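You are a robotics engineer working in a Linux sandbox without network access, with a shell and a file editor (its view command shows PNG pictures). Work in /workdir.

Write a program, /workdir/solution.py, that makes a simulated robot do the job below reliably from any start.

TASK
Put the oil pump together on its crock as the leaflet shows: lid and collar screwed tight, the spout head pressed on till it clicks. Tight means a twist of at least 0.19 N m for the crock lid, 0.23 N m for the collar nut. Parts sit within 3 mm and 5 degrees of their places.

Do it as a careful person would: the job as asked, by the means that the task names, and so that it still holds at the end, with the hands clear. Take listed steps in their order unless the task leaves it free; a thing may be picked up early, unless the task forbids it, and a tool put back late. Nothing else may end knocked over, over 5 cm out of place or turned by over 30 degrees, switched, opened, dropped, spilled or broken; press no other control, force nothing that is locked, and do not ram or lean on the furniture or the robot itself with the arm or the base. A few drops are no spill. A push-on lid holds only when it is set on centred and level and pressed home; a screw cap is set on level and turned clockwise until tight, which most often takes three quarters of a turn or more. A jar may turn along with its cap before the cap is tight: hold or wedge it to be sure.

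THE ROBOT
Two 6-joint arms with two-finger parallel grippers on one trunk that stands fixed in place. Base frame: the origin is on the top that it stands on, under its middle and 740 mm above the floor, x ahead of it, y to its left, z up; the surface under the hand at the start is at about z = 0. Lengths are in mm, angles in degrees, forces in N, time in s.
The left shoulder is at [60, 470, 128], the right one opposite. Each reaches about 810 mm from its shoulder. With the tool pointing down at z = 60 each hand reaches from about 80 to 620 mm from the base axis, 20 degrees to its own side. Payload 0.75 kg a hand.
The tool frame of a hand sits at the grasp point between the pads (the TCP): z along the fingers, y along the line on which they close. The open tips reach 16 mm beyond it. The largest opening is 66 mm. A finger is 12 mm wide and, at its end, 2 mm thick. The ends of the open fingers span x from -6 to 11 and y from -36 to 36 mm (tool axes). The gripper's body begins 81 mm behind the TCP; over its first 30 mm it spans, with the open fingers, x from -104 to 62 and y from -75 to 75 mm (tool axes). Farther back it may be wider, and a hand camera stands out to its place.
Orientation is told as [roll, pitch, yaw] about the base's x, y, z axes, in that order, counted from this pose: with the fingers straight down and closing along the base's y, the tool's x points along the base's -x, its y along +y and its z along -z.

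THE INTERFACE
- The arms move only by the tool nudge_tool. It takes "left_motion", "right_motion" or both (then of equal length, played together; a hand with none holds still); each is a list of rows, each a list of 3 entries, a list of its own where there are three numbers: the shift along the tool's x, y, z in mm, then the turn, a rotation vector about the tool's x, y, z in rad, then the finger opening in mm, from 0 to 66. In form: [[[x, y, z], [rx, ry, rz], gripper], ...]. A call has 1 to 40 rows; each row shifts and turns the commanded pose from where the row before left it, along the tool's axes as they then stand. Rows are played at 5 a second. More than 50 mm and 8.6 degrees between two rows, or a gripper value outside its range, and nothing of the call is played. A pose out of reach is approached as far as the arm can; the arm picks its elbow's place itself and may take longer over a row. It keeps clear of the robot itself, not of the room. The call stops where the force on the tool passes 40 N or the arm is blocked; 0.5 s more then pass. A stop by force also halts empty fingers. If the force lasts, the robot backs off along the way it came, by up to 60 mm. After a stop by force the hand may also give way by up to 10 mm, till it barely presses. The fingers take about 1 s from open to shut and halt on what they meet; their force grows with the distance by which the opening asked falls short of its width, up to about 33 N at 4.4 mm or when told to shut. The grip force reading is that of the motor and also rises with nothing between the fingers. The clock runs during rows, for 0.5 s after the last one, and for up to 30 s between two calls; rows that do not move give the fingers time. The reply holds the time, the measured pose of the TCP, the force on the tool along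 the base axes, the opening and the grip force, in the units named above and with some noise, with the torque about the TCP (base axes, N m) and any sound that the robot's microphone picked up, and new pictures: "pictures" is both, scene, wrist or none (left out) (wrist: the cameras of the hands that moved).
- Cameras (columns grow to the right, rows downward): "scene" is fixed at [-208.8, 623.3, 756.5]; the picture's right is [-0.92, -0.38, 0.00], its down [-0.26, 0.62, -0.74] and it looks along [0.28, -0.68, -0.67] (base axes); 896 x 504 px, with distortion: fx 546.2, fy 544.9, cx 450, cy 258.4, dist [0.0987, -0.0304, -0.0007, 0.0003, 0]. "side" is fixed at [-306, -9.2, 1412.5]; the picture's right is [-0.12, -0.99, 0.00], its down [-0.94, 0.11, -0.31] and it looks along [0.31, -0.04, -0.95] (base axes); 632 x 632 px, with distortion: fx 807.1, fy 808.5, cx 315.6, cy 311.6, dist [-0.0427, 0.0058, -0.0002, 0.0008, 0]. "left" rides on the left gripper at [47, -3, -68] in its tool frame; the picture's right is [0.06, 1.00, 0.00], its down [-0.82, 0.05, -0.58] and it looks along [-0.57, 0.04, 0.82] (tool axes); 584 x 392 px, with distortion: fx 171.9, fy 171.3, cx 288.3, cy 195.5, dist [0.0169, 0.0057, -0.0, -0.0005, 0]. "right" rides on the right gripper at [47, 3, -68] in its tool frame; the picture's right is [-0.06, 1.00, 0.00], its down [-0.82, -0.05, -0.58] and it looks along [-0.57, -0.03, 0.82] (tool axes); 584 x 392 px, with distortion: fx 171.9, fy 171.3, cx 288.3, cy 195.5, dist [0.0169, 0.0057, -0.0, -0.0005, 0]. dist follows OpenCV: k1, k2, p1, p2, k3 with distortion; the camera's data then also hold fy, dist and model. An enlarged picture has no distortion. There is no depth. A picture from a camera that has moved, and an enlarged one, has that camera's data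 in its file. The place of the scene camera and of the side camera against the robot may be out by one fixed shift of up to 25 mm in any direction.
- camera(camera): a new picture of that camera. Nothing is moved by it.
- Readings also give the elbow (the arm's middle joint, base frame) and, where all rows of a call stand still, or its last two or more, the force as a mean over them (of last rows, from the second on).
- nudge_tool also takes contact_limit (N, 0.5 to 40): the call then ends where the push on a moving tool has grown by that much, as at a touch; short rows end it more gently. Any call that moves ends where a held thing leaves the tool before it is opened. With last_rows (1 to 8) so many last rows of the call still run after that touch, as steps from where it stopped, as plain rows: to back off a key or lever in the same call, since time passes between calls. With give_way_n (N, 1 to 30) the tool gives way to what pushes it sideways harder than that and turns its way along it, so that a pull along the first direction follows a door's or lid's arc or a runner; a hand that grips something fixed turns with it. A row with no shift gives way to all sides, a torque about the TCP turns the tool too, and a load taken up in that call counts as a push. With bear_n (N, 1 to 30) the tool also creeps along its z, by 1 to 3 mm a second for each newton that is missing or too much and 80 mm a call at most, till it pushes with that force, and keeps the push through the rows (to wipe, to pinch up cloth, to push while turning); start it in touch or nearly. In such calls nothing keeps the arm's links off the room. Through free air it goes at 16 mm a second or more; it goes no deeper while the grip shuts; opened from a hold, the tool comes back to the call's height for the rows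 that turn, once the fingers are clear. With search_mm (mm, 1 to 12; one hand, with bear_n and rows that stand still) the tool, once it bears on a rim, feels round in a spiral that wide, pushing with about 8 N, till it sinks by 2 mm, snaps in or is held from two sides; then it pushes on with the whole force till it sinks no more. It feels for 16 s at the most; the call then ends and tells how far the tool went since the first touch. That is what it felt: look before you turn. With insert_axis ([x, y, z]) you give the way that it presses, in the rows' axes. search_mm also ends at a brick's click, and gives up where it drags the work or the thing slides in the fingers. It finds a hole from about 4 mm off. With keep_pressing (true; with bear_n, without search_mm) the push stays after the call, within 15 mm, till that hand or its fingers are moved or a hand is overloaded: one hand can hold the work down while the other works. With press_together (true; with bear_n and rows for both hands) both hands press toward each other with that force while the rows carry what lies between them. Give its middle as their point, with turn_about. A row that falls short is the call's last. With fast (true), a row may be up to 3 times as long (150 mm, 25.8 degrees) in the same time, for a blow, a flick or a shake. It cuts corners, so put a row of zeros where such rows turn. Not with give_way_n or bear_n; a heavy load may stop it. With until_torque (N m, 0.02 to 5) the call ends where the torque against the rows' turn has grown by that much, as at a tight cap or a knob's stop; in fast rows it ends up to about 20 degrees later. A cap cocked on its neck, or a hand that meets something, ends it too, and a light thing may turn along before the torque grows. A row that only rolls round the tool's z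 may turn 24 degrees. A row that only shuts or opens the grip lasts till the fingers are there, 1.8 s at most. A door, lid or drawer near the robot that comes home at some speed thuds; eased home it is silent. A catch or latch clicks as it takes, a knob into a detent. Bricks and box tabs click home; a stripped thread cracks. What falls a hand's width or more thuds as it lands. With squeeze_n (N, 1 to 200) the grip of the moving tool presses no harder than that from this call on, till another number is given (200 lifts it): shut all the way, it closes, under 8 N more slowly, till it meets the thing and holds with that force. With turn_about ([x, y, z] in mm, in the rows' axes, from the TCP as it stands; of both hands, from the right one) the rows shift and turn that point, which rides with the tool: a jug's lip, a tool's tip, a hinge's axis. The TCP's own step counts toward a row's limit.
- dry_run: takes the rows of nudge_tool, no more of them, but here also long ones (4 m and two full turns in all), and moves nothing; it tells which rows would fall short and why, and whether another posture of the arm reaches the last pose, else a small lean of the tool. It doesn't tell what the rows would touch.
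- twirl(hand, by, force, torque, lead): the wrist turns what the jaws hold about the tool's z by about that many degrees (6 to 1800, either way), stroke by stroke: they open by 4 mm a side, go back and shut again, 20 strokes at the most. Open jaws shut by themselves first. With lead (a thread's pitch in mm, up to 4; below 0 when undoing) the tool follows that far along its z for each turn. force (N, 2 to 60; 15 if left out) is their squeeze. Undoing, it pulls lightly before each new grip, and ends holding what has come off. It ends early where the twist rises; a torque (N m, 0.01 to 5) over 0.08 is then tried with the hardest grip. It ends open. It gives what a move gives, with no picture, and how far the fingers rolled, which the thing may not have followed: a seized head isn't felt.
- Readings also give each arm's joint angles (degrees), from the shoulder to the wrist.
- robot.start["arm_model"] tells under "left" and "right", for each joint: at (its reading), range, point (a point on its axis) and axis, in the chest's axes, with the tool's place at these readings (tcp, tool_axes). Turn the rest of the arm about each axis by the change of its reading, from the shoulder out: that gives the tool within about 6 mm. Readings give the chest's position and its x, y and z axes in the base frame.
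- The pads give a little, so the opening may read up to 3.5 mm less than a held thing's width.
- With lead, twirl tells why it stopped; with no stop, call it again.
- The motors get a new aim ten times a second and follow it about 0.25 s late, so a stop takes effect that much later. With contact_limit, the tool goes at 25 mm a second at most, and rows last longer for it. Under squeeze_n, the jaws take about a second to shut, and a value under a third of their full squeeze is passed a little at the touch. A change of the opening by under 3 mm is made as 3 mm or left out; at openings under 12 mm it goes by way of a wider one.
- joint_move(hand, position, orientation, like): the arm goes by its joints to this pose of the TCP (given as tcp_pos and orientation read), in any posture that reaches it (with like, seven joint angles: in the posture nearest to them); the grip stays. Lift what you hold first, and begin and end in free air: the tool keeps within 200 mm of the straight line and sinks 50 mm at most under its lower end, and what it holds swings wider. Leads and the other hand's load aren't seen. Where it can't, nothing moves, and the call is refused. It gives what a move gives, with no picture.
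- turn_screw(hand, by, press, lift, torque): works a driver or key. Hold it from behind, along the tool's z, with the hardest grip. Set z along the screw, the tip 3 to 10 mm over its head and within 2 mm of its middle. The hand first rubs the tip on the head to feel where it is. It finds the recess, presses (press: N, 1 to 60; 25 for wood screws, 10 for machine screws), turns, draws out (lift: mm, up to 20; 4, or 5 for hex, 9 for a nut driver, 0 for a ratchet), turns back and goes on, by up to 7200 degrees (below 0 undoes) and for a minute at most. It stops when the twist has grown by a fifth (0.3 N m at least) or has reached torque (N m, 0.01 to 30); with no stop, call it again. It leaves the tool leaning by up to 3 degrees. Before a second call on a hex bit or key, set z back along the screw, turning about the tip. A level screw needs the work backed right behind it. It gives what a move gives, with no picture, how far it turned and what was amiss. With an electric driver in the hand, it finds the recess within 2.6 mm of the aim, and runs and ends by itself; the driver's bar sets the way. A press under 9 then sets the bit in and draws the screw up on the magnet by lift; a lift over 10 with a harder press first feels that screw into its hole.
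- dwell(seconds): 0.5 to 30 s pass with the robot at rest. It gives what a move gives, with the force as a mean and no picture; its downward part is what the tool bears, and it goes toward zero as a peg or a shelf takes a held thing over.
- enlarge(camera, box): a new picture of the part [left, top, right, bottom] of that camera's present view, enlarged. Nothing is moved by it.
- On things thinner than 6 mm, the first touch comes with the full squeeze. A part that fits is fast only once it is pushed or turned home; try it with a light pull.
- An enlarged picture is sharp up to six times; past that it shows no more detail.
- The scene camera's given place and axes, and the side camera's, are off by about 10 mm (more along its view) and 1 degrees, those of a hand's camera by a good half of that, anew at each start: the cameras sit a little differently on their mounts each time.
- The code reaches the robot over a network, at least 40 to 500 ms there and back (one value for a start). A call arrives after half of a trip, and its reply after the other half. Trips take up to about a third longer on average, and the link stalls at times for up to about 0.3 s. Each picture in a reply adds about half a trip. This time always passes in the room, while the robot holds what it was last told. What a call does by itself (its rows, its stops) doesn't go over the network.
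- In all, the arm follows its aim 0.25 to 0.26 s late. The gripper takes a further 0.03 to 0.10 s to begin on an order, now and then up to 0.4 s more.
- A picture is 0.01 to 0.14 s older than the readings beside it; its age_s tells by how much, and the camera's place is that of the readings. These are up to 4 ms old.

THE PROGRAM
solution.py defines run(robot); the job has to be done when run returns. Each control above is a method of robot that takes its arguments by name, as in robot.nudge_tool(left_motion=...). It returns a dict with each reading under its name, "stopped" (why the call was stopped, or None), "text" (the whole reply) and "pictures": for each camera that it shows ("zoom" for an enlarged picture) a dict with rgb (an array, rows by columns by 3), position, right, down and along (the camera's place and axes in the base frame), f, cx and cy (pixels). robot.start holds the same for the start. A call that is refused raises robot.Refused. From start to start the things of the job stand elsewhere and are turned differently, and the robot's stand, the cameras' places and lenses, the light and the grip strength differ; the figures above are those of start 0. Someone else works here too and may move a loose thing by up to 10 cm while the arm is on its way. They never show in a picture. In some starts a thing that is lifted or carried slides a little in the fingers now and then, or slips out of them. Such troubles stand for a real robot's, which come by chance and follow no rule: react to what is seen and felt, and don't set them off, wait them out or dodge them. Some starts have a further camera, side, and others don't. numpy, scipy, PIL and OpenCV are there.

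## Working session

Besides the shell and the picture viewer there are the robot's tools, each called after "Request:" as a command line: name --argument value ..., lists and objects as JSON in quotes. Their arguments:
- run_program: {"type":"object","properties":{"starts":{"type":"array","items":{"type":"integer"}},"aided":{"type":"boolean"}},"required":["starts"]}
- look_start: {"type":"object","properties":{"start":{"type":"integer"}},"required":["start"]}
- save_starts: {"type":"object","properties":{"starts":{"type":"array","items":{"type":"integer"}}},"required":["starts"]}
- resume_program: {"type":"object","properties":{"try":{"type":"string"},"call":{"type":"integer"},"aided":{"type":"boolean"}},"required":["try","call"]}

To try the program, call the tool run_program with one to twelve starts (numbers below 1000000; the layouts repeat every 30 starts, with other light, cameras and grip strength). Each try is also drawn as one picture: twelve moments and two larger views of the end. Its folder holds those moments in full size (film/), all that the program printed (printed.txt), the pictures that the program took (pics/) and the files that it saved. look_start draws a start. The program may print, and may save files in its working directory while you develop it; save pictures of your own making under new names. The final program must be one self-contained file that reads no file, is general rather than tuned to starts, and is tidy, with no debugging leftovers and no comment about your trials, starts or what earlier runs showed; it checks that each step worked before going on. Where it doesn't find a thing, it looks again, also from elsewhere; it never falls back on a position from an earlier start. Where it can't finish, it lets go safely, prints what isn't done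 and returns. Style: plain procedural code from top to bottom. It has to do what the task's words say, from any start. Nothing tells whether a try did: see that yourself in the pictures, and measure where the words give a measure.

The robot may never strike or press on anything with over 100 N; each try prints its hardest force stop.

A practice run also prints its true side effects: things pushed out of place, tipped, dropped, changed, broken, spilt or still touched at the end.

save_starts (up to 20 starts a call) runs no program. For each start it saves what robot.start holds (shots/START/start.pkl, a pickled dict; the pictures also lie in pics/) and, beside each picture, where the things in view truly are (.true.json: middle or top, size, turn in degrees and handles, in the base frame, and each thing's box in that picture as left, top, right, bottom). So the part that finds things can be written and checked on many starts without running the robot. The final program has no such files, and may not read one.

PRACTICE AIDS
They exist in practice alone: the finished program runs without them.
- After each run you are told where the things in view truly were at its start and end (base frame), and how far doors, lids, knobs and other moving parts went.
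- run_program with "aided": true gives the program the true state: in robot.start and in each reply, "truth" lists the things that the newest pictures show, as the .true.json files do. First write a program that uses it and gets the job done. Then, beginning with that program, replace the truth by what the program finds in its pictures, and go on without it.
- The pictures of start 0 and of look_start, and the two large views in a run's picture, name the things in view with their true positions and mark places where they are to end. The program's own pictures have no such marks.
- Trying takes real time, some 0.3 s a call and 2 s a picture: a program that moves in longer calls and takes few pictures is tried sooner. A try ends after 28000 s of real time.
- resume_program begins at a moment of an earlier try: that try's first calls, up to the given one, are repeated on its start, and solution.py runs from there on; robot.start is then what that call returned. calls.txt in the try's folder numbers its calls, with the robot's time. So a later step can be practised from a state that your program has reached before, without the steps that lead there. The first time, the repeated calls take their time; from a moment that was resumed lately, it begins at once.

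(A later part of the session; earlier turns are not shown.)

```bash
cd /workdir; ls runs/*; cat runs/*start1/printed.txt
```

```text
runs/002_start0:
calls.txt
film
film.png
pics
printed.txt
solution.py

runs/003_start1:
calls.txt
film
film.png
log.pkl
pics
printed.txt
solution.py

runs/003_start3:
calls.txt
film
film.png
log.pkl
pics
printed.txt
solution.py
/workdir/runs/003_start1 ['.link', 'solution.py', 'printed.txt', 'pics'] True 2
left [250. 330. 300.] [0, 0, 0] -> [252.1, 329.1, 300.5] [-0.6, -0.3, 0.1] [6.2, -6.0, 5.6] [36.1, -21.6, 0.0, 97.8, 0.3, 103.2, 36.2] None 2.4 3.8
clock: 2.4
left_tcp_pos: [252.1, 329.1, 300.5]
left_orientation: [-0.6, -0.3, 0.1]
left_force: [6.2, -6.0, 5.6]
left_mean force: [5.61, -4.74, 5.01]
left_torque: [-0.24, -0.26, 0.0]
left_gripper_width: 65.9
left_grasp_force: 0.1
left_joint angles: [36.1, -21.6, 0.0, 97.8, 0.3, 103.2, 36.2]
left_elbow: [15.0, 502.9, 428.9]
right_tcp_pos: [341.1, -90.3, 245.2]
right_orientation: [-0.7, 0.5, 0.3]
right_force: [-5.0, -5.8, -5.5]
right_mean force: [-4.43, -6.31, -4.82]
right_torque: [0.24, -0.18, -0.01]
right_gripper_width: 65.9
right_grasp_force: 0.1
right_joint angles: [53.5, 25.9, 0.0, 49.9, 0.0, 105.1, 53.2]
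right_elbow: [169.9, -320.9, 372.0]
left joints allow a turn about the tool's z of: [210.0, -140.0]
chest position: [-0.0, 0.1, 128.0]
chest axes: [[1.0, 0.0, 0.0], [0.0, 1.0, 0.0], [0.0, 0.0, 1.0]]
left [250. 330. 300.] [0, 0, 0] -> [251.9, 329.3, 300.4] [-0.5, -0.3, 0.2] [6.1, -5.2, 5.2] [36.0, -21.7, 0.0, 97.9, 0.3, 103.3, 36.2] None 3.6 1.0
left [250. 330. 300.] [0, 0, 0] -> [251.8, 329.4, 300.2] [-0.5, -0.3, 0.2] [5.8, -4.3, 4.4] [36.0, -21.7, 0.0, 97.9, 0.3, 103.3, 36.2] None 4.8 1.0
right [ 200. -250.  230.] [0, 0, 0] -> [203.0, -248.4, 231.7] [-0.2, 0.1, 0.1] [4.9, 7.9, 4.7] [57.2, -17.9, 0.0, 107.9, 0.0, 90.2, 57.1] None 7.4 3.0
right [ 200. -150.  230.] [0, 0, 0] -> [200.8, -153.1, 233.4] [0.4, -0.4, 0.0] [-3.6, -8.1, -5.1] [66.2, -2.8, 0.0, 92.3, -0.1, 90.0, 66.1] None 9.2 3.3
right [200. -20. 230.] [0, 0, 0] -> [200.6, -20.9, 233.7] [0.3, -0.4, 0.1] [-4.6, -14.4, -7.4] [72.7, 23.5, 0.0, 56.1, -0.3, 100.0, 72.6] None 11.2 3.0
right [ 120. -150.  230.] [0, 0, 0] -> [120.8, -150.5, 226.8] [-0.4, -0.4, 0.0] [3.0, 9.8, 4.0] [79.5, -6.2, 0.0, 97.4, -0.4, 89.2, 79.5] None 13.4 2.8
right [ 120. -250.  200.] [0, 0, 0] -> [117.9, -248.3, 200.5] [0.0, -0.5, 0.0] [2.5, 7.5, 4.2] [75.7, -24.5, 0.0, 119.3, -0.4, 85.1, 75.7] None 15.2 3.4
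right [ 200. -250.  170.] [0, 0, 0] -> [200.4, -252.0, 172.3] [0.3, -0.5, 0.0] [-2.5, -3.3, -0.4] [57.4, -18.1, 0.0, 119.5, -0.2, 78.1, 57.4] None 16.8 2.6
right [ 200. -200.  170.] [0, 0, 30] -> [199.4, -202.3, 172.4] [0.0, -0.6, 29.5] [-2.6, -5.5, -2.8] [62.6, -10.0, 0.0, 111.8, -0.2, 77.7, 33.1] None 18.8 3.1
right [ 200. -200.  170.] [0, 0, 60] -> [200.2, -200.6, 171.6] [-0.2, -0.5, 59.7] [-2.6, -3.8, 0.3] [62.6, -9.6, 0.0, 111.7, -0.2, 77.5, 2.9] None 20.9 3.4
right [ 200. -200.  170.] [0, 0, 90] -> [200.1, -200.6, 171.3] [-0.4, -0.3, 89.5] [1.8, 2.2, 2.7] [62.6, -9.6, 0.0, 111.7, -0.3, 77.5, -26.8] None 22.9 2.6
right [ 170. -100.  200.] [0, 0, 60] -> [171.0, -101.3, 201.9] [-0.2, -0.7, 60.1] [-3.3, -9.3, -4.1] [73.4, 4.6, 0.0, 89.3, -0.3, 85.4, 13.3] None 24.9 3.1
right [170. -20. 200.] [0, 0, 60] -> [170.8, -21.6, 201.5] [-0.3, -0.4, 60.0] [-3.1, -13.5, -4.7] [76.3, 20.6, 0.0, 66.9, -0.4, 92.3, 16.2] None 26.5 3.6
right [170. -20. 260.] [0, 0, 60] -> [171.1, -20.4, 262.2] [-0.3, -0.4, 60.0] [-4.1, -15.2, -8.3] [76.3, 23.4, 0.0, 50.8, -0.4, 105.6, 16.1] None 27.9 2.6
right [170. -20. 260.] [0, 0, 0] -> [171.2, -20.7, 260.5] [0.0, -0.4, 0.1] [-3.6, -12.2, -7.6] [76.3, 23.4, 0.0, 51.0, -0.4, 105.5, 76.0] None 30.9 4.0
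right [ 170. -120.  240.] [0, 0, -40] -> [169.8, -118.5, 237.3] [-0.4, -0.7, -39.5] [3.0, 12.3, 4.9] [72.9, 2.1, 0.0, 85.7, -0.5, 92.8, 112.4] None 33.4 4.4
right [ 170. -200.  240.] [0, 20, 0] -> [173.3, -199.8, 237.1] [0.1, 19.9, 0.0] [5.0, 9.2, 2.5] [56.1, -6.5, 0.0, 98.0, 16.7, 99.4, 57.3] None 36.0 3.7
right [ 170. -200.  240.] [0, -20, 0] -> [169.5, -200.1, 238.1] [-0.2, -20.2, 0.1] [1.1, 9.2, 4.3] [81.5, -16.2, 0.0, 107.6, -20.0, 85.9, 82.4] None 38.4 4.6
right [ 170. -150.  240.] [25, 0, 0] -> [170.4, -150.9, 238.0] [24.7, -0.3, -0.1] [4.2, 7.4, 4.6] [65.0, -18.7, 0.0, 111.0, 10.9, 65.4, 62.4] None 40.6 3.3
right [ 170. -150.  240.] [-25, 0, 0] -> [169.5, -151.6, 240.2] [-24.5, -0.3, 0.0] [-1.4, -11.3, -5.3] [74.8, 11.0, 0.0, 76.9, -7.1, 115.6, 73.1] None 43.4 3.7
right [ 200. -250.  230.] [0, 0, 0] -> [198.4, -251.2, 230.3] [0.0, -0.3, -0.1] [4.5, 7.5, 4.8] [57.9, -19.0, 0.0, 109.2, -0.2, 89.7, 57.9] None 45.5 3.7
right [ 250. -330.  300.] [0, 0, 0] -> [247.2, -332.4, 297.0] [0.2, 0.2, -0.2] [1.5, 1.2, -4.7] [36.0, -22.4, 0.0, 99.2, 0.3, 103.3, 36.3] None 47.3 2.8
right [ 250. -330.  300.] [0, 0, 0] -> [247.0, -332.8, 298.7] [0.2, 0.2, -0.2] [0.7, 0.6, -2.1] [36.1, -22.4, 0.0, 98.9, 0.3, 103.6, 36.3] None 49.5 3.1
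40.0 0.0
right [ 250. -330.  300.] [0, 0, 0] -> [247.0, -332.8, 299.0] [0.2, 0.2, -0.2] [2.2, 0.3, -1.9] [36.1, -22.4, 0.0, 98.8, 0.3, 103.7, 36.3] None 51.7 2.9
20.0 0.0
right [ 250. -330.  300.] [0, 0, 0] -> [247.0, -332.9, 299.1] [0.4, 0.3, -0.2] [1.0, 1.5, 0.0] [35.9, -22.5, 0.0, 98.8, 0.5, 103.7, 36.2] None 53.9 2.9
0.0 25.7
left [200. 250. 230.] [0, 0, 0] -> [202.5, 251.0, 235.6] [-0.7, -0.5, 0.1] [1.8, -0.6, 6.6] [57.0, -19.1, 0.0, 108.2, 0.0, 90.0, 57.1] None 55.8 2.7
left [200. 150. 230.] [0, 0, 0] -> [201.8, 150.3, 229.7] [-0.1, -0.3, 0.2] [-2.6, 8.0, -5.3] [66.2, -2.0, 0.0, 92.0, -0.2, 89.8, 66.3] None 57.6 3.6
left [200.  20. 230.] [0, 0, 0] -> [199.7, 20.7, 230.3] [0.1, -0.4, 0.0] [-5.0, 16.9, -9.0] [72.9, 23.7, 0.0, 56.5, -0.3, 99.9, 72.8] None 59.6 3.3
left [120. 150. 230.] [0, 0, 0] -> [121.1, 149.4, 229.6] [0.5, -0.4, 0.1] [2.2, -10.7, 5.3] [79.5, -6.0, 0.0, 96.6, -0.5, 89.8, 79.6] None 61.8 3.1
left [120. 250. 200.] [0, 0, 0] -> [119.9, 249.7, 202.1] [0.0, -0.5, 0.2] [2.1, -7.6, 5.8] [75.2, -24.7, 0.0, 119.2, -0.5, 85.4, 75.4] None 63.6 3.8
left [200. 250. 170.] [0, 0, 0] -> [199.4, 252.0, 169.5] [0.1, -0.4, 0.1] [-3.5, 4.1, 0.3] [57.7, -17.8, 0.0, 119.8, -0.3, 77.9, 57.9] None 65.2 2.9
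left [200. 200. 170.] [0, 0, -30] -> [198.9, 203.6, 168.5] [0.4, -0.1, -29.7] [-2.9, 8.3, -3.8] [62.7, -9.7, 0.0, 112.3, -0.4, 77.5, 33.1] None 67.2 2.8
left [200. 200. 170.] [0, 0, -60] -> [198.9, 202.5, 169.2] [0.3, 0.0, -59.8] [-3.6, 7.5, -4.1] [62.8, -9.7, 0.0, 112.1, -0.4, 77.6, 3.1] None 69.3 3.9
left [200. 200. 170.] [0, 0, -90] -> [199.2, 202.3, 169.4] [0.3, 0.1, -89.6] [-1.9, 3.9, -0.5] [62.8, -9.6, 0.0, 112.1, -0.4, 77.5, -26.8] None 71.3 2.9
left [170. 100. 200.] [0, 0, -60] -> [170.0, 103.4, 198.0] [0.6, -0.2, -60.3] [-2.7, 11.1, -5.4] [73.6, 4.7, 0.0, 90.0, -0.6, 85.3, 13.3] None 73.3 3.1
left [170.  20. 200.] [0, 0, -60] -> [169.1, 22.1, 200.4] [0.7, 0.0, -60.1] [-2.4, 11.9, -4.6] [76.6, 20.7, 0.0, 66.9, -0.7, 92.6, 16.5] None 74.9 3.6
left [170.  20. 260.] [0, 0, -60] -> [170.4, 18.3, 260.2] [0.6, -0.3, -60.0] [-4.6, 17.7, -10.7] [76.5, 23.9, 0.0, 50.2, -0.7, 105.8, 16.3] None 76.3 2.6
left [170.  20. 260.] [0, 0, 0] -> [170.5, 18.3, 256.3] [0.5, -0.4, -0.4] [3.1, -14.0, 7.9] [76.5, 24.1, 0.0, 50.8, -0.5, 105.5, 76.0] None 79.4 3.4
left [170. 120. 240.] [0, 0, 40] -> [168.9, 120.1, 236.8] [0.4, -0.7, 39.5] [2.9, -13.3, 5.6] [73.0, 1.8, 0.0, 86.2, -0.5, 92.6, 112.3] None 81.8 4.3
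left [170. 200. 240.] [0, 20, 0] -> [171.0, 196.6, 238.7] [0.1, 19.7, 0.2] [4.3, -9.1, 2.3] [56.8, -6.2, 0.0, 97.4, 16.7, 99.6, 58.2] None 84.4 4.1
left [170. 200. 240.] [0, -20, 0] -> [170.5, 199.6, 238.8] [0.0, -20.1, -0.1] [1.3, -7.8, 4.6] [81.2, -16.2, 0.0, 107.4, -19.8, 85.8, 82.0] None 86.8 4.8
left [170. 150. 240.] [-25, 0, 0] -> [171.0, 150.2, 238.5] [-24.8, -0.3, -0.1] [4.0, -9.0, 5.7] [65.0, -18.6, 0.0, 110.8, 11.0, 65.4, 62.1] None 89.0 3.7
left [170. 150. 240.] [25, 0, 0] -> [168.9, 152.7, 239.3] [24.8, -0.4, -0.3] [-3.6, 12.6, -7.9] [75.0, 11.0, 0.0, 77.3, -7.4, 115.6, 73.0] None 91.9 3.5
left [200. 250. 230.] [0, 0, 0] -> [198.7, 250.0, 231.1] [0.2, -0.2, 0.1] [5.2, -8.3, 6.6] [58.0, -18.7, 0.0, 108.8, -0.3, 90.0, 58.0] None 93.9 4.0
left [250. 330. 300.] [0, 0, 0] -> [248.0, 331.2, 293.2] [0.2, 0.4, 0.1] [-0.6, -0.9, -6.7] [36.3, -22.1, 0.0, 99.7, 0.1, 102.9, 36.4] None 95.7 3.3
left [250. 330. 300.] [0, 0, 0] -> [248.1, 331.1, 294.1] [0.1, 0.3, 0.1] [-0.4, 0.3, -6.6] [36.3, -22.1, 0.0, 99.5, 0.1, 102.9, 36.4] None 97.9 3.4
40.0 0.0
left [250. 330. 300.] [0, 0, 0] -> [248.1, 331.1, 294.5] [0.0, 0.2, 0.1] [1.8, -0.9, -3.8] [36.3, -22.2, 0.0, 99.5, 0.1, 102.9, 36.4] None 100.1 4.4
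20.0 0.0
left [250. 330. 300.] [0, 0, 0] -> [248.3, 331.0, 294.8] [0.0, 0.2, 0.1] [1.2, -0.7, -3.3] [36.3, -22.2, 0.0, 99.4, 0.1, 102.9, 36.4] None 102.2 2.9
0.0 25.6
```

```bash
cd /workdir; cat > mont.py <<'E'
import sys,cv2,numpy as np
def mont(ims,cols,out,w=None,labels=None):
    ims=[cv2.imread(i) if isinstance(i,str) else i for i in ims]
    w=w or ims[0].shape[1]
    ims=[cv2.resize(i,(w,int(i.shape[0]*w/i.shape[1])),interpolation=cv2.INTER_AREA) for i in ims]
    h=max(i.shape[0] for i in ims)
    rows=-(-len(ims)//cols)
    o=np.zeros((rows*h,cols*w,3),np.uint8)
    for k,i in enumerate(ims):
        y,x=k//cols*h,k%cols*w
        o[y:y+i.shape[0],x:x+w]=i
        if labels: cv2.putText(o,str(labels[k]),(x+4,y+16),0,.5,(0,255,255),1)
    cv2.imwrite(out,o)
if __name__=='__main__':
    f=sys.argv[4:]
    mont(f,int(sys.argv[1]),sys.argv[3],int(sys.argv[2]),[x.split('/')[-1] for x in f])
E
ls runs/003_start1/pics | tr '\n' ' ' | head -c 600; cd runs/003_start1/pics; python3 ../../../mont.py 3 584 /workdir/v/a.png $(ls *right.png | sed -n '2p;3p;4p;8p;10p;12p;21p;22p;24p') $(ls *left.png | sed -n '4p;10p;25p')
```

```text
000_left.json 000_left.png 000_right.json 000_right.png 000_scene.json 000_scene.png 000_side.json 000_side.png 001_left.json 001_left.png 004_right.json 004_right.png 006_right.json 006_right.png 007_right.json 007_right.png 008_right.json 008_right.png 010_right.json 010_right.png 011_right.json 011_right.png 012_right.json 012_right.png 014_right.json 014_right.png 015_right.json 015_right.png 016_right.json 016_right.png 018_right.json 018_right.png 019_right.json 019_right.png 020_right.json 020_right.png 022_right.json 022_right.png 023_right.json 023_right.png 025_right.json 025_right.p
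```

View /workdir/v/a.png

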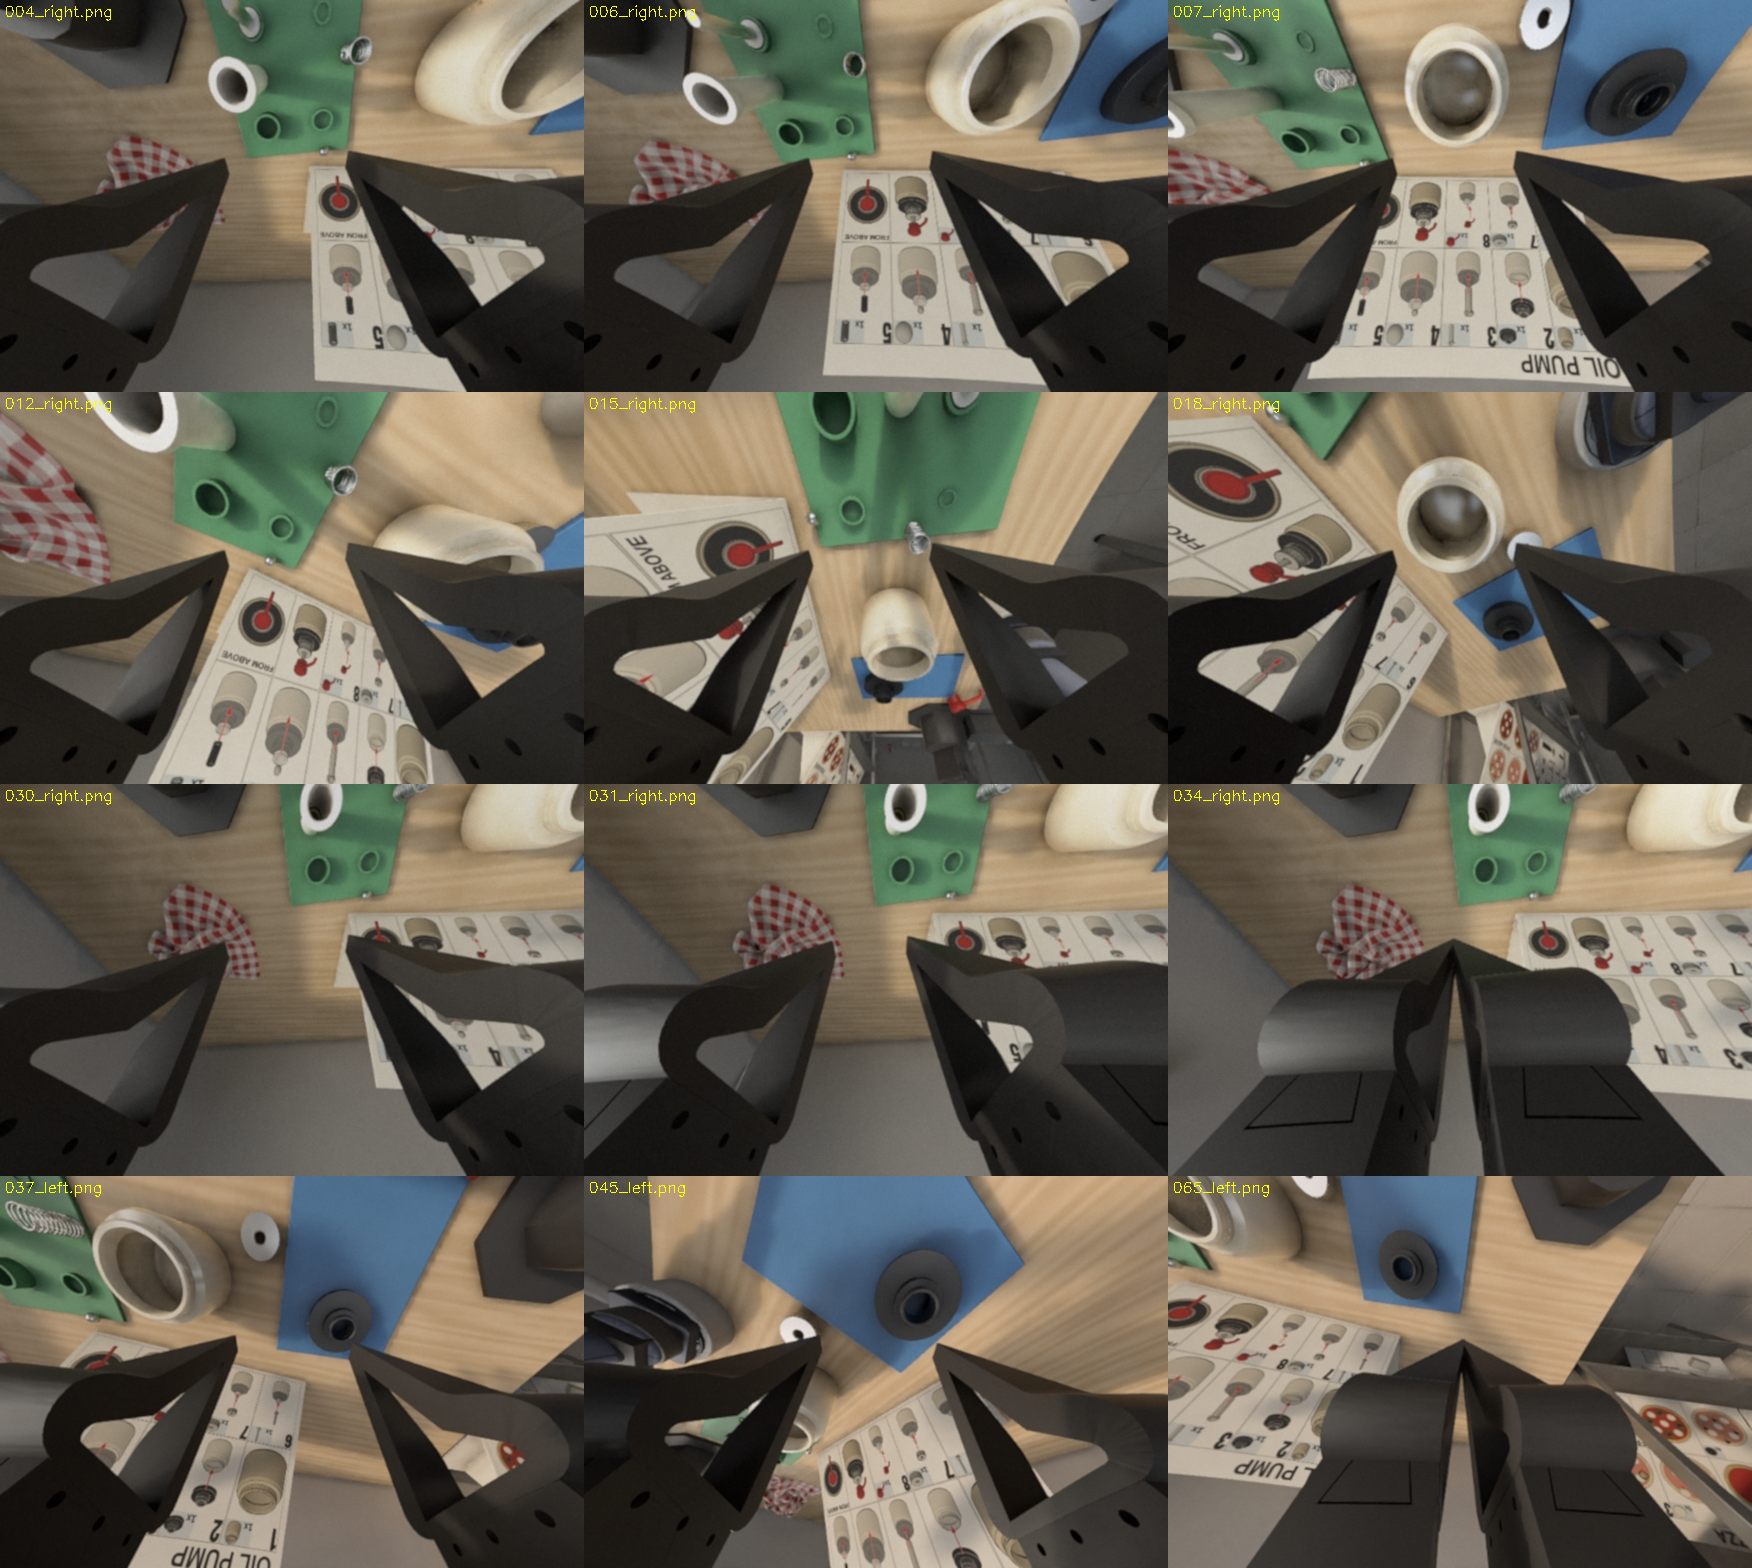

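```bash
cd /workdir; cat > dev.py <<'E'
import numpy as np, pickle, os, time, cv2
from scipy.spatial.transform import Rotation as Rot
R0=np.diag([-1.,1,-1])
def ori(rpy): return Rot.from_euler('xyz',rpy,degrees=True).as_matrix()@R0
def pose(r,h): return np.array(r[h+'_tcp_pos'],float), ori(r[h+'_orientation'])
def rows_to(p0,Ra,p1,Rb,g,step=35,rstep=8):
    rv=Rot.from_matrix(Ra.T@Rb).as_rotvec()
    n=int(max(1,np.ceil(np.linalg.norm(p1-p0)/step),np.ceil(np.degrees(np.linalg.norm(rv))/rstep)))
    rows=[];R=Ra
    for i in range(n):
        rows.append([(R.T@(p1-p0)/n).tolist(),(rv/n).tolist(),g]); R=R@Rot.from_rotvec(rv/n).as_matrix()
    return rows
def camR(c): return np.array([c['right'],c['down'],c['along']],float)
def proj(c,P,R=None,pos=None):
    R=camR(c) if R is None else R; pos=np.array(c['position']) if pos is None else pos
    q=(np.asarray(P,float)-pos)@R.T
    x,y=q[...,0]/q[...,2],q[...,1]/q[...,2]
    if c.get('dist') is not None:
        k1,k2,p1,p2,k3=c['dist']; r2=x*x+y*y; s=1+k1*r2+k2*r2*r2+k3*r2**3
        x,y=x*s+2*p1*x*y+p2*(r2+2*x*x),y*s+p1*(r2+2*y*y)+2*p2*x*y
    return np.stack([c['f']*x+c['cx'],c.get('fy',c['f'])*y+c['cy']],-1)
class Bot:
    def __init__(s,robot):
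        s.robot=robot; s.r=robot.start; s.log=[('start',s.r)]
        s.cmd={h:pose(s.r,h) for h in('left','right')}; s.g={h:66 for h in s.cmd}
        s.truth={t['name']:t for t in s.r.get('truth',[])}
        s.cam=dict(s.r['pictures'])
    def note(s,tag,r):
        s.log.append((tag,r))
        if 'left_tcp_pos' in r: s.r=r
        for t in r.get('truth',[]) or []: s.truth[t['name']]=t
        for k,v in (r.get('pictures') or {}).items():
            if k!='zoom': s.cam[k]=v
        return r
    def go(s,h,p,R,g=None,pic='none',still=2,step=35,say=False,**kw):
        p=np.array(p,float);R=np.array(R,float); R=ori(R) if R.ndim==1 else R
        if g is not None: s.g[h]=g
        rows=rows_to(*s.cmd[h],p,R,s.g[h],step)+[[[0,0,0],[0,0,0],s.g[h]]]*still
        r=s.note(h,s.robot.nudge_tool(**{h+'_motion':rows},pictures=pic,**kw))
        s.cmd[h]=(p,R)
        if say or r['stopped']: print(h,p.round(1),'->',r[h+'_tcp_pos'],r[h+'_orientation'],r[h+'_force'],r[h+'_gripper_width'],r['stopped'],r['clock'])
        return r
    def zoom(s,cam,box): return s.note('zoom_'+cam,s.robot.enlarge(camera=cam,box=[int(b) for b in box]))
    def zoom_at(s,cam,P,z):
        c=s.cam[cam];u=proj(c,P);H,W=c['rgb'].shape[:2];w,h=W/z,H/z
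        x=np.clip(u[0]-w/2,0,W-w);y=np.clip(u[1]-h/2,0,H-h)
        return s.zoom(cam,[x,y,x+w,y+h])
    def save(s): pickle.dump(s.log,open('log.pkl','wb'))
E
cat > solution.py <<'E'
import sys; sys.path.insert(0,'/workdir')
from dev import *
def run(robot):
    b=Bot(robot)
    T=dict(b.truth)
    b.go('left',[250,330,300],[0,0,0]); b.go('right',[250,-330,300],[0,0,0])
    for n in ['pump barrel','valve ball','pump spring','piston rod','crock lid','collar nut','spout head','stoneware crock']:
        r=b.zoom_at('scene',T[n]['centre'],6 if 'crock' not in n else 4.5); print(n,r['text'])
    b.save()
E
```

```text
(no output)
```

Request:
run_program --starts '[7,12]' --aided true

```text
start 7: the program ran to its end; ended at 7 s after 10 calls; force stops 0; side effects: none; picture: runs/004_start7/film.png
truly, at the start (base frame, mm): pump barrel middle [16.0, -235.0, 60.0], turned -55.0 degrees; valve ball middle [274.0, -203.0, 17.0], turned 100.0 degrees; pump spring middle [115.0, -166.0, 34.0], turned 117.0 degrees; piston rod middle [117.0, -290.0, 56.0], turned -90.0 degrees; crock lid middle [227.0, 220.0, 31.0], turned -90.0 degrees; collar nut middle [266.0, 129.0, 19.0], turned 86.0 degrees; spout head middle [98.0, 245.0, 25.0], turned 25.0 degrees; oil pump leaflet middle [439.0, -57.0, 133.0], turned -98.0 degrees; stoneware crock middle [187.0, -20.0, 54.0], turned -90.0 degrees; green drying board middle [167.0, -250.0, 15.0], turned -90.0 degrees; blue drying board middle [167.0, 220.0, 4.0], turned -90.0 degrees
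truly, at the end (base frame, mm): pump barrel middle [16.0, -235.0, 60.0], turned -55.0 degrees; valve ball middle [274.0, -203.0, 17.0], turned 100.0 degrees; pump spring middle [115.0, -166.0, 34.0], turned 117.0 degrees; piston rod middle [117.0, -290.0, 56.0], turned -90.0 degrees; crock lid middle [227.0, 220.0, 31.0], turned -90.0 degrees; collar nut middle [266.0, 129.0, 19.0], turned 86.0 degrees; spout head middle [98.0, 245.0, 25.0], turned 25.0 degrees; green drying board middle [167.0, -250.0, 15.0], turned -90.0 degrees; blue drying board middle [167.0, 220.0, 4.0], turned -90.0 degrees; napkin middle [362.0, -571.0, 16.0], its own corners [[402.0, -603.0, 1.0], [350.0, -662.0, 16.0], [258.0, -541.0, 1.0], [460.0, -445.0, 1.0]], 34% lying open; oil pump leaflet middle [439.0, -57.0, 133.0], turned -98.0 degrees; stoneware crock middle [187.0, -20.0, 54.0], turned -90.0 degrees
pump barrel 6.06 times; it has an f, cx and cy of its own
valve ball 6.03 times; it has an f, cx and cy of its own
pump spring 6.02 times; it has an f, cx and cy of its own
piston rod 6.03 times; it has an f, cx and cy of its own
crock lid 4.51 times; it has an f, cx and cy of its own
collar nut 6.01 times; it has an f, cx and cy of its own
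spout head 6.00 times; it has an f, cx and cy of its own
stoneware crock 4.51 times; it has an f, cx and cy of its own

start 12: the program ran to its end; ended at 7 s after 10 calls; force stops 0; side effects: none; picture: runs/004_start12/film.png
truly, at the start (base frame, mm): pump barrel middle [-17.0, -329.0, 15.0], turned -85.0 degrees; valve ball middle [80.0, -188.0, 17.0], turned 11.0 degrees; pump spring middle [232.0, -205.0, 34.0], turned -90.0 degrees; piston rod middle [117.0, -290.0, 56.0], turned -90.0 degrees; crock lid middle [224.0, 127.0, 31.0], turned 113.0 degrees; collar nut middle [101.0, 199.0, 19.0], turned 105.0 degrees; spout head middle [195.0, 300.0, 25.0], turned 151.0 degrees; oil pump leaflet middle [435.0, 63.0, 133.0], turned -84.0 degrees; stoneware crock middle [187.0, -20.0, 54.0], turned -90.0 degrees; green drying board middle [167.0, -250.0, 15.0], turned -90.0 degrees; blue drying board middle [167.0, 220.0, 4.0], turned -90.0 degrees
truly, at the end (base frame, mm): pump barrel middle [-17.0, -329.0, 15.0], turned -85.0 degrees; valve ball middle [80.0, -188.0, 17.0], turned 11.0 degrees; pump spring middle [232.0, -205.0, 34.0], turned -90.0 degrees; piston rod middle [117.0, -290.0, 56.0], turned -90.0 degrees; crock lid middle [224.0, 127.0, 31.0], turned 113.0 degrees; collar nut middle [101.0, 199.0, 19.0], turned 105.0 degrees; spout head middle [195.0, 300.0, 25.0], turned 151.0 degrees; green drying board middle [167.0, -250.0, 15.0], turned -90.0 degrees; blue drying board middle [167.0, 220.0, 4.0], turned -90.0 degrees; oil pump leaflet middle [435.0, 63.0, 133.0], turned -84.0 degrees; napkin middle [362.0, -571.0, 16.0], its own corners [[402.0, -603.0, 1.0], [350.0, -662.0, 16.0], [258.0, -541.0, 1.0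], [460.0, -445.0, 1.0]], 34% lying open; stoneware crock middle [187.0, -20.0, 54.0], turned -90.0 degrees
pump barrel 6.01 times; it has an f, cx and cy of its own
valve ball 6.01 times; it has an f, cx and cy of its own
pump spring 5.98 times; it has an f, cx and cy of its own
piston rod 6.01 times; it has an f, cx and cy of its own
crock lid 4.52 times; it has an f, cx and cy of its own
collar nut 6.02 times; it has an f, cx and cy of its own
spout head 6.02 times; it has an f, cx and cy of its own
stoneware crock 4.51 times; it has an f, cx and cy of its own
```

```bash
cd /workdir; python3 mont.py 2 896 v/a.png runs/004_start12/pics/*zoom.png;  python3 mont.py 2 896 v/b.png runs/004_start7/pics/*zoom.png
```

```text
(no output)
```

View /workdir/v/a.png

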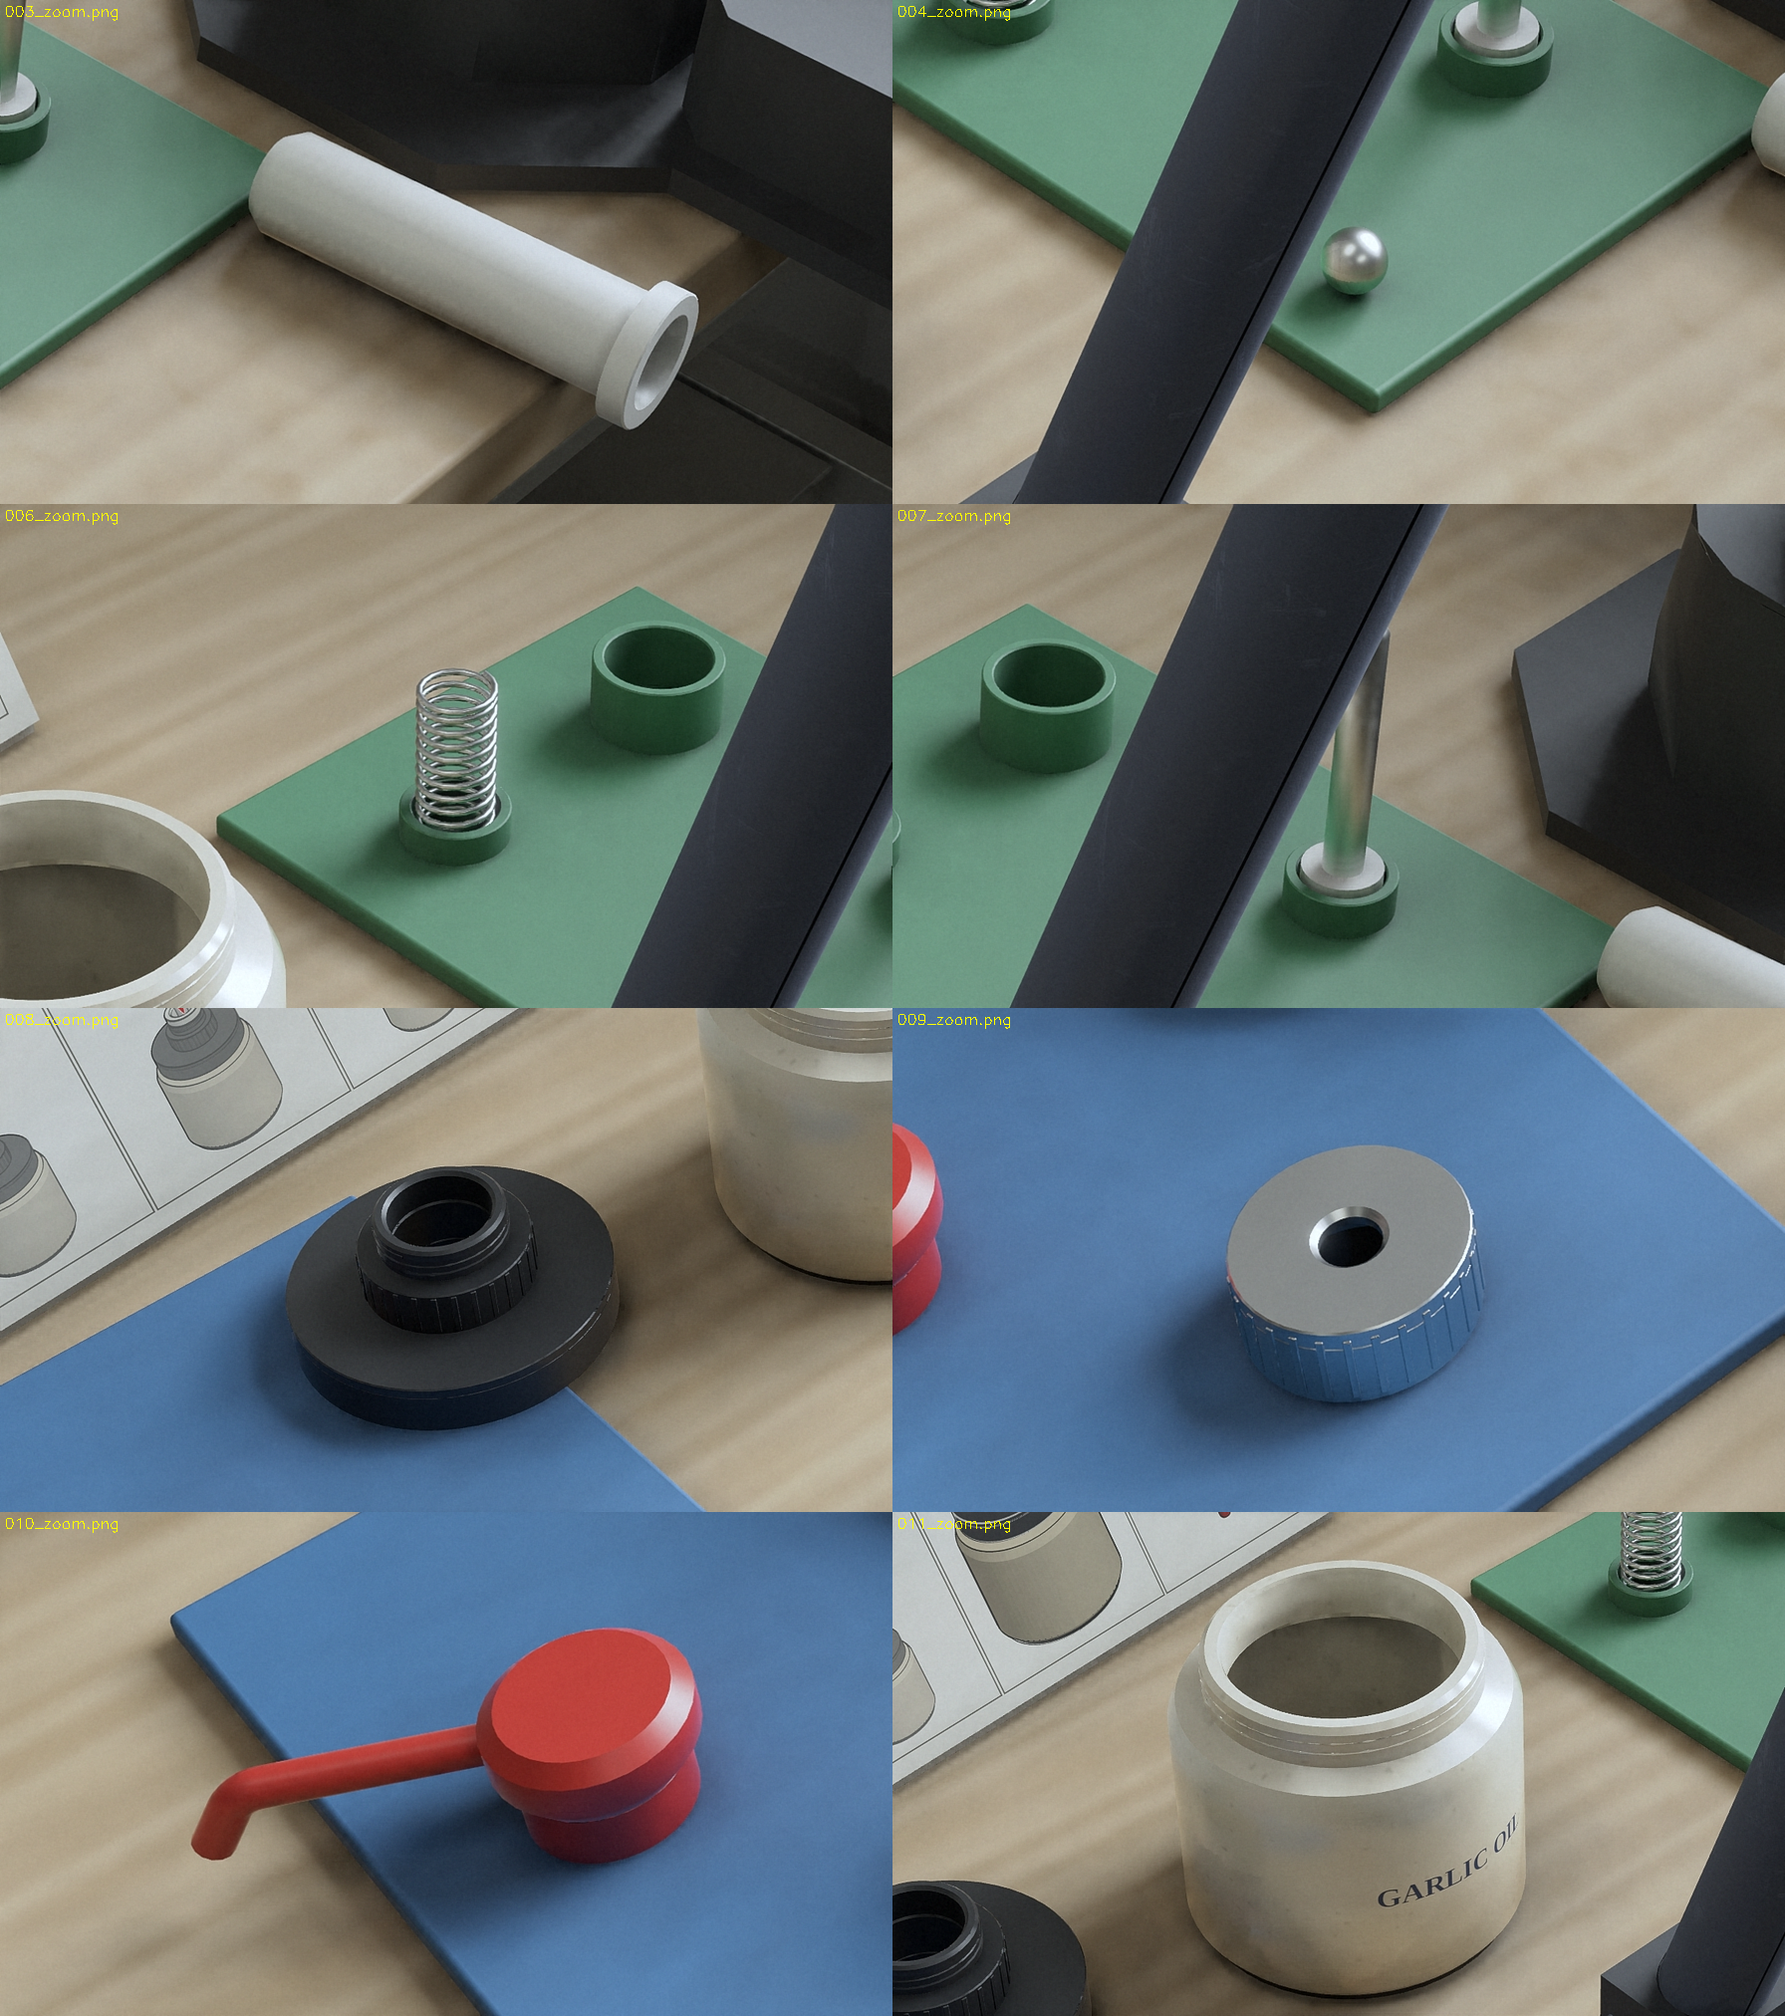

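```bash
cd /workdir; cat > fitlab.py <<'E'
from dev import *
def unit(v): v=np.asarray(v,float); return v/np.linalg.norm(v)
def frame_of(a):
    a=unit(a); x=unit(np.cross([0,1,0] if abs(a[1])<.9 else [1,0,0],a)); return np.c_[x,np.cross(a,x),a]
RES=4
def solid(profile):
    pr=np.array(profile,float)
    m=np.zeros((int(pr[:,1].max()*RES)+9,int(pr[:,0].max()*RES)+5),np.uint8)
    cv2.fillPoly(m,[np.round((pr+[0,1])*RES*16).astype(np.int32)],1,shift=4)
    return cv2.erode(m,np.ones((3,3),np.uint8),borderType=cv2.BORDER_REPLICATE)>0
def hidden(m,P,eye,L):
    d=eye-P; d/=np.linalg.norm(d,axis=1,keepdims=True)
    s=np.r_[np.arange(.8,6,.8),np.arange(6,L,1.5)]
    Q=P[:,None]+d[:,None]*s[None,:,None]
    i=np.clip(np.round((Q[...,2]+1)*RES).astype(int),0,m.shape[0]-1); j=np.clip(np.round(np.hypot(Q[...,0],Q[...,1])*RES).astype(int),0,m.shape[1]-1)
    return m[i,j].any(1)
def outline(profile,eye,step=2.,skip=()):
    """returns P,T, and (vertex i, vertex j, t, angle) for each sample"""
    pr=np.array(profile,float); out=[]
    for k,(r,z) in enumerate(pr):
        if r<.5 or k in skip: continue
        n=max(12,int(2*np.pi*r/step)); a=np.arange(n)*2*np.pi/n
        out.append(np.c_[np.full(n,k),np.full(n,k),np.zeros(n),a,np.zeros(n)])
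    rho,phi=np.hypot(eye[0],eye[1]),np.arctan2(eye[1],eye[0])
    for k in range(len(pr)-1):
        (r0,z0),(r1,z1)=pr[k],pr[k+1]
        if z1-z0<1.5: continue
        c=(r0+(r1-r0)/(z1-z0)*(eye[2]-z0))/max(rho,1e-6)
        if abs(c)>=1: continue
        n=max(1,int(np.hypot(r1-r0,z1-z0)/step)); t=(np.arange(n)+.5)/n
        for sg in(-1,1): out.append(np.c_[np.full(n,k),np.full(n,k+1),t,np.full(n,phi+sg*np.arccos(c)),np.ones(n)])
    S=np.vstack(out); P,T=pts(pr,S)
    v=~hidden(solid(pr),P,eye,np.hypot(2*pr[:,0].max(),pr[:,1].max()))
    return P[v],T[v],S[v]
def pts(pr,S):
    i,j=S[:,0].astype(int),S[:,1].astype(int);t=S[:,2:3];c,s=np.cos(S[:,3]),np.sin(S[:,3])
    q=pr[i]*(1-t)+pr[j]*t; d=pr[j]-pr[i]
    P=np.c_[q[:,0]*c,q[:,0]*s,q[:,1]]
    T=np.where(S[:,4:5]>0,np.c_[d[:,0]*c,d[:,0]*s,d[:,1]],np.c_[-s,c,0*c])
    return P,T/np.linalg.norm(T,axis=1,keepdims=True)
def rect(w,l,z,step=4):
    P=[];T=[]
    for sg in(-1,1):
        t=np.arange(-w/2+4,w/2-3,step); P.append(np.c_[t,0*t+sg*l/2,0*t+z]); T.append(np.tile([1.,0,0],(len(t),1)))
        t=np.arange(-l/2+4,l/2-3,step); P.append(np.c_[0*t+sg*w/2,t,0*t+z]); T.append(np.tile([0,1.,0],(len(t),1)))
    return np.vstack(P),np.vstack(T)
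def prep(c,s=.8):
    return cv2.GaussianBlur(np.log(c['rgb'].astype(np.float32)+20),(0,0),s)
def match(img,u,n,K,sig):
    s=np.arange(-K,K+.01,.5); t=np.c_[-n[:,1],n[:,0]]
    acc=0
    for o in(-1.5,0,1.5):
        q=(u[:,None]+n[:,None]*s[None,:,None]+o*t[:,None]).astype(np.float32)
        acc=acc+cv2.remap(img,q[...,0],q[...,1],cv2.INTER_LINEAR,borderMode=cv2.BORDER_REPLICATE)/3
    g=np.linalg.norm(acc[:,2:]-acc[:,:-2],axis=2); s=s[1:-1]
    pk=np.zeros_like(g); pk[:,1:-1]=np.where((g[:,1:-1]>=g[:,2:])&(g[:,1:-1]>g[:,:-2]),g[:,1:-1],0)
    w=pk**2/(pk**2+.04**2)*np.exp(-.5*(s/sig)**2)
    k=np.clip(w.argmax(1),1,len(s)-2); i=np.arange(len(u))
    a,b,c=g[i,k-1],g[i,k],g[i,k+1]
    d=s[k]+.25*np.clip((a-c)/np.minimum(a-2*b+c,-1e-9),-1,1)
    return d,pk[i,k]**2/(pk[i,k]**2+.04**2)
def normals(c,P,T,R=None,pos=None):
    u=proj(c,P,R,pos); t=proj(c,P+.1*T,R,pos)-u; t/=np.linalg.norm(t,axis=1,keepdims=True)+1e-12
    return u,np.c_[t[:,1],-t[:,0]]
def inside(c,u,m=3):
    H,W=c['rgb'].shape[:2]; return (u[:,0]>m)&(u[:,0]<W-1-m)&(u[:,1]>m)&(u[:,1]<H-1-m)
PROF={
'stoneware crock':[(0,0),(54,0),(54,3),(58,6),(58,84),(54,91),(46,95),(46,106),(44,108),(39,108),(39,90),(50,80),(50,10),(0,10)],
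'crock lid':[(47,0),(51,0),(51,16),(27,16),(27,32),(21,32),(21,45),(20,46),(18,46),(17,45),(17,12),(47,12)],
'collar nut':[(21,0),(25.3,0),(25.3,21),(24.3,22),(8,22),(6.5,20.5),(6.5,18),(21,18)],
'pump barrel':[(0,0),(13,0),(16,4),(16,113),(20,113),(20,120),(14.5,120),(13,118),(13,10),(0,10)],
'spout head':[(0,0),(18,0),(18,12),(22,18),(22,29),(18,33),(0,33)],
'piston rod':[(0,0),(12,0),(12,12),(5.5,12),(5.5,94),(4.5,95),(0,95)]}
E
cat > meas.py <<'E'
from fitlab import *
from mont import mont
from scipy.optimize import least_squares
import json
# per picture: free image shift; profile shared
data={n:[] for n in PROF}
names=['pump barrel','valve ball','pump spring','piston rod','crock lid','collar nut','spout head','stoneware crock']
for s in(7,12):
    log=pickle.load(open(f'runs/004_start{s}/log.pkl','rb')); T={t['name']:t for t in log[0][1]['truth']}
    Z=[r['pictures']['zoom'] for tag,r in log if tag.startswith('zoom')]
    for n,c in zip(names,Z):
        if n in PROF and T[n]['tilt']==0:
            data[n].append((c,np.r_[T[n]['centre'][:2],T[n]['foot_top_z'][0]]))
ims=[]
for n,D in data.items():
    for c,o in D:
        img=prep(c,1.); pos=np.array(c['position'])
        P,T,S=outline(PROF[n],pos-o); u,nn=normals(c,P+o,T)
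        gx=cv2.Sobel(img,-1,1,0)/8;gy=cv2.Sobel(img,-1,0,1)/8
        H,W=img.shape[:2]; sc=np.zeros((301,301))
        M=[cv2.GaussianBlur(cv2.dilate(np.minimum(np.linalg.norm(gx*np.cos(a)+gy*np.sin(a),axis=2),.06).astype(np.float32),np.ones((5,5))),(0,0),1.5) for a in np.arange(8)*np.pi/8]
        M=[np.pad(m-cv2.GaussianBlur(m,(0,0),12),400) for m in M]
        for uu,q in zip(np.round(u).astype(int),nn):
            k=int(round(np.arctan2(q[1],q[0])/np.pi*8))%8
            sc+=M[k][uu[1]+250:uu[1]+551,uu[0]+250:uu[0]+551]
        dy,dx=np.unravel_index(sc.argmax(),sc.shape); u=u+[dx-150,dy-150]
        im=c['rgb'][...,::-1].copy(); im=(255*(im/255.)**.6).astype(np.uint8)
        m=u.mean(0).astype(int); h=int(np.ptp(u,axis=0).max()*.58)
        A=np.array([[300/h,0,300-m[0]*300/h],[0,300/h,300-m[1]*300/h]])
        im=cv2.warpAffine(im,A,(600,600),flags=cv2.INTER_CUBIC)
        for uu in u@A[:,:2].T+A[:,2]: cv2.circle(im,tuple(np.round(uu).astype(int)),1,(0,255,0),-1)
        ims.append(im)
mont(ims,3,'v/a.png',600)
E
python3 meas.py
```

```text
(no output)
```

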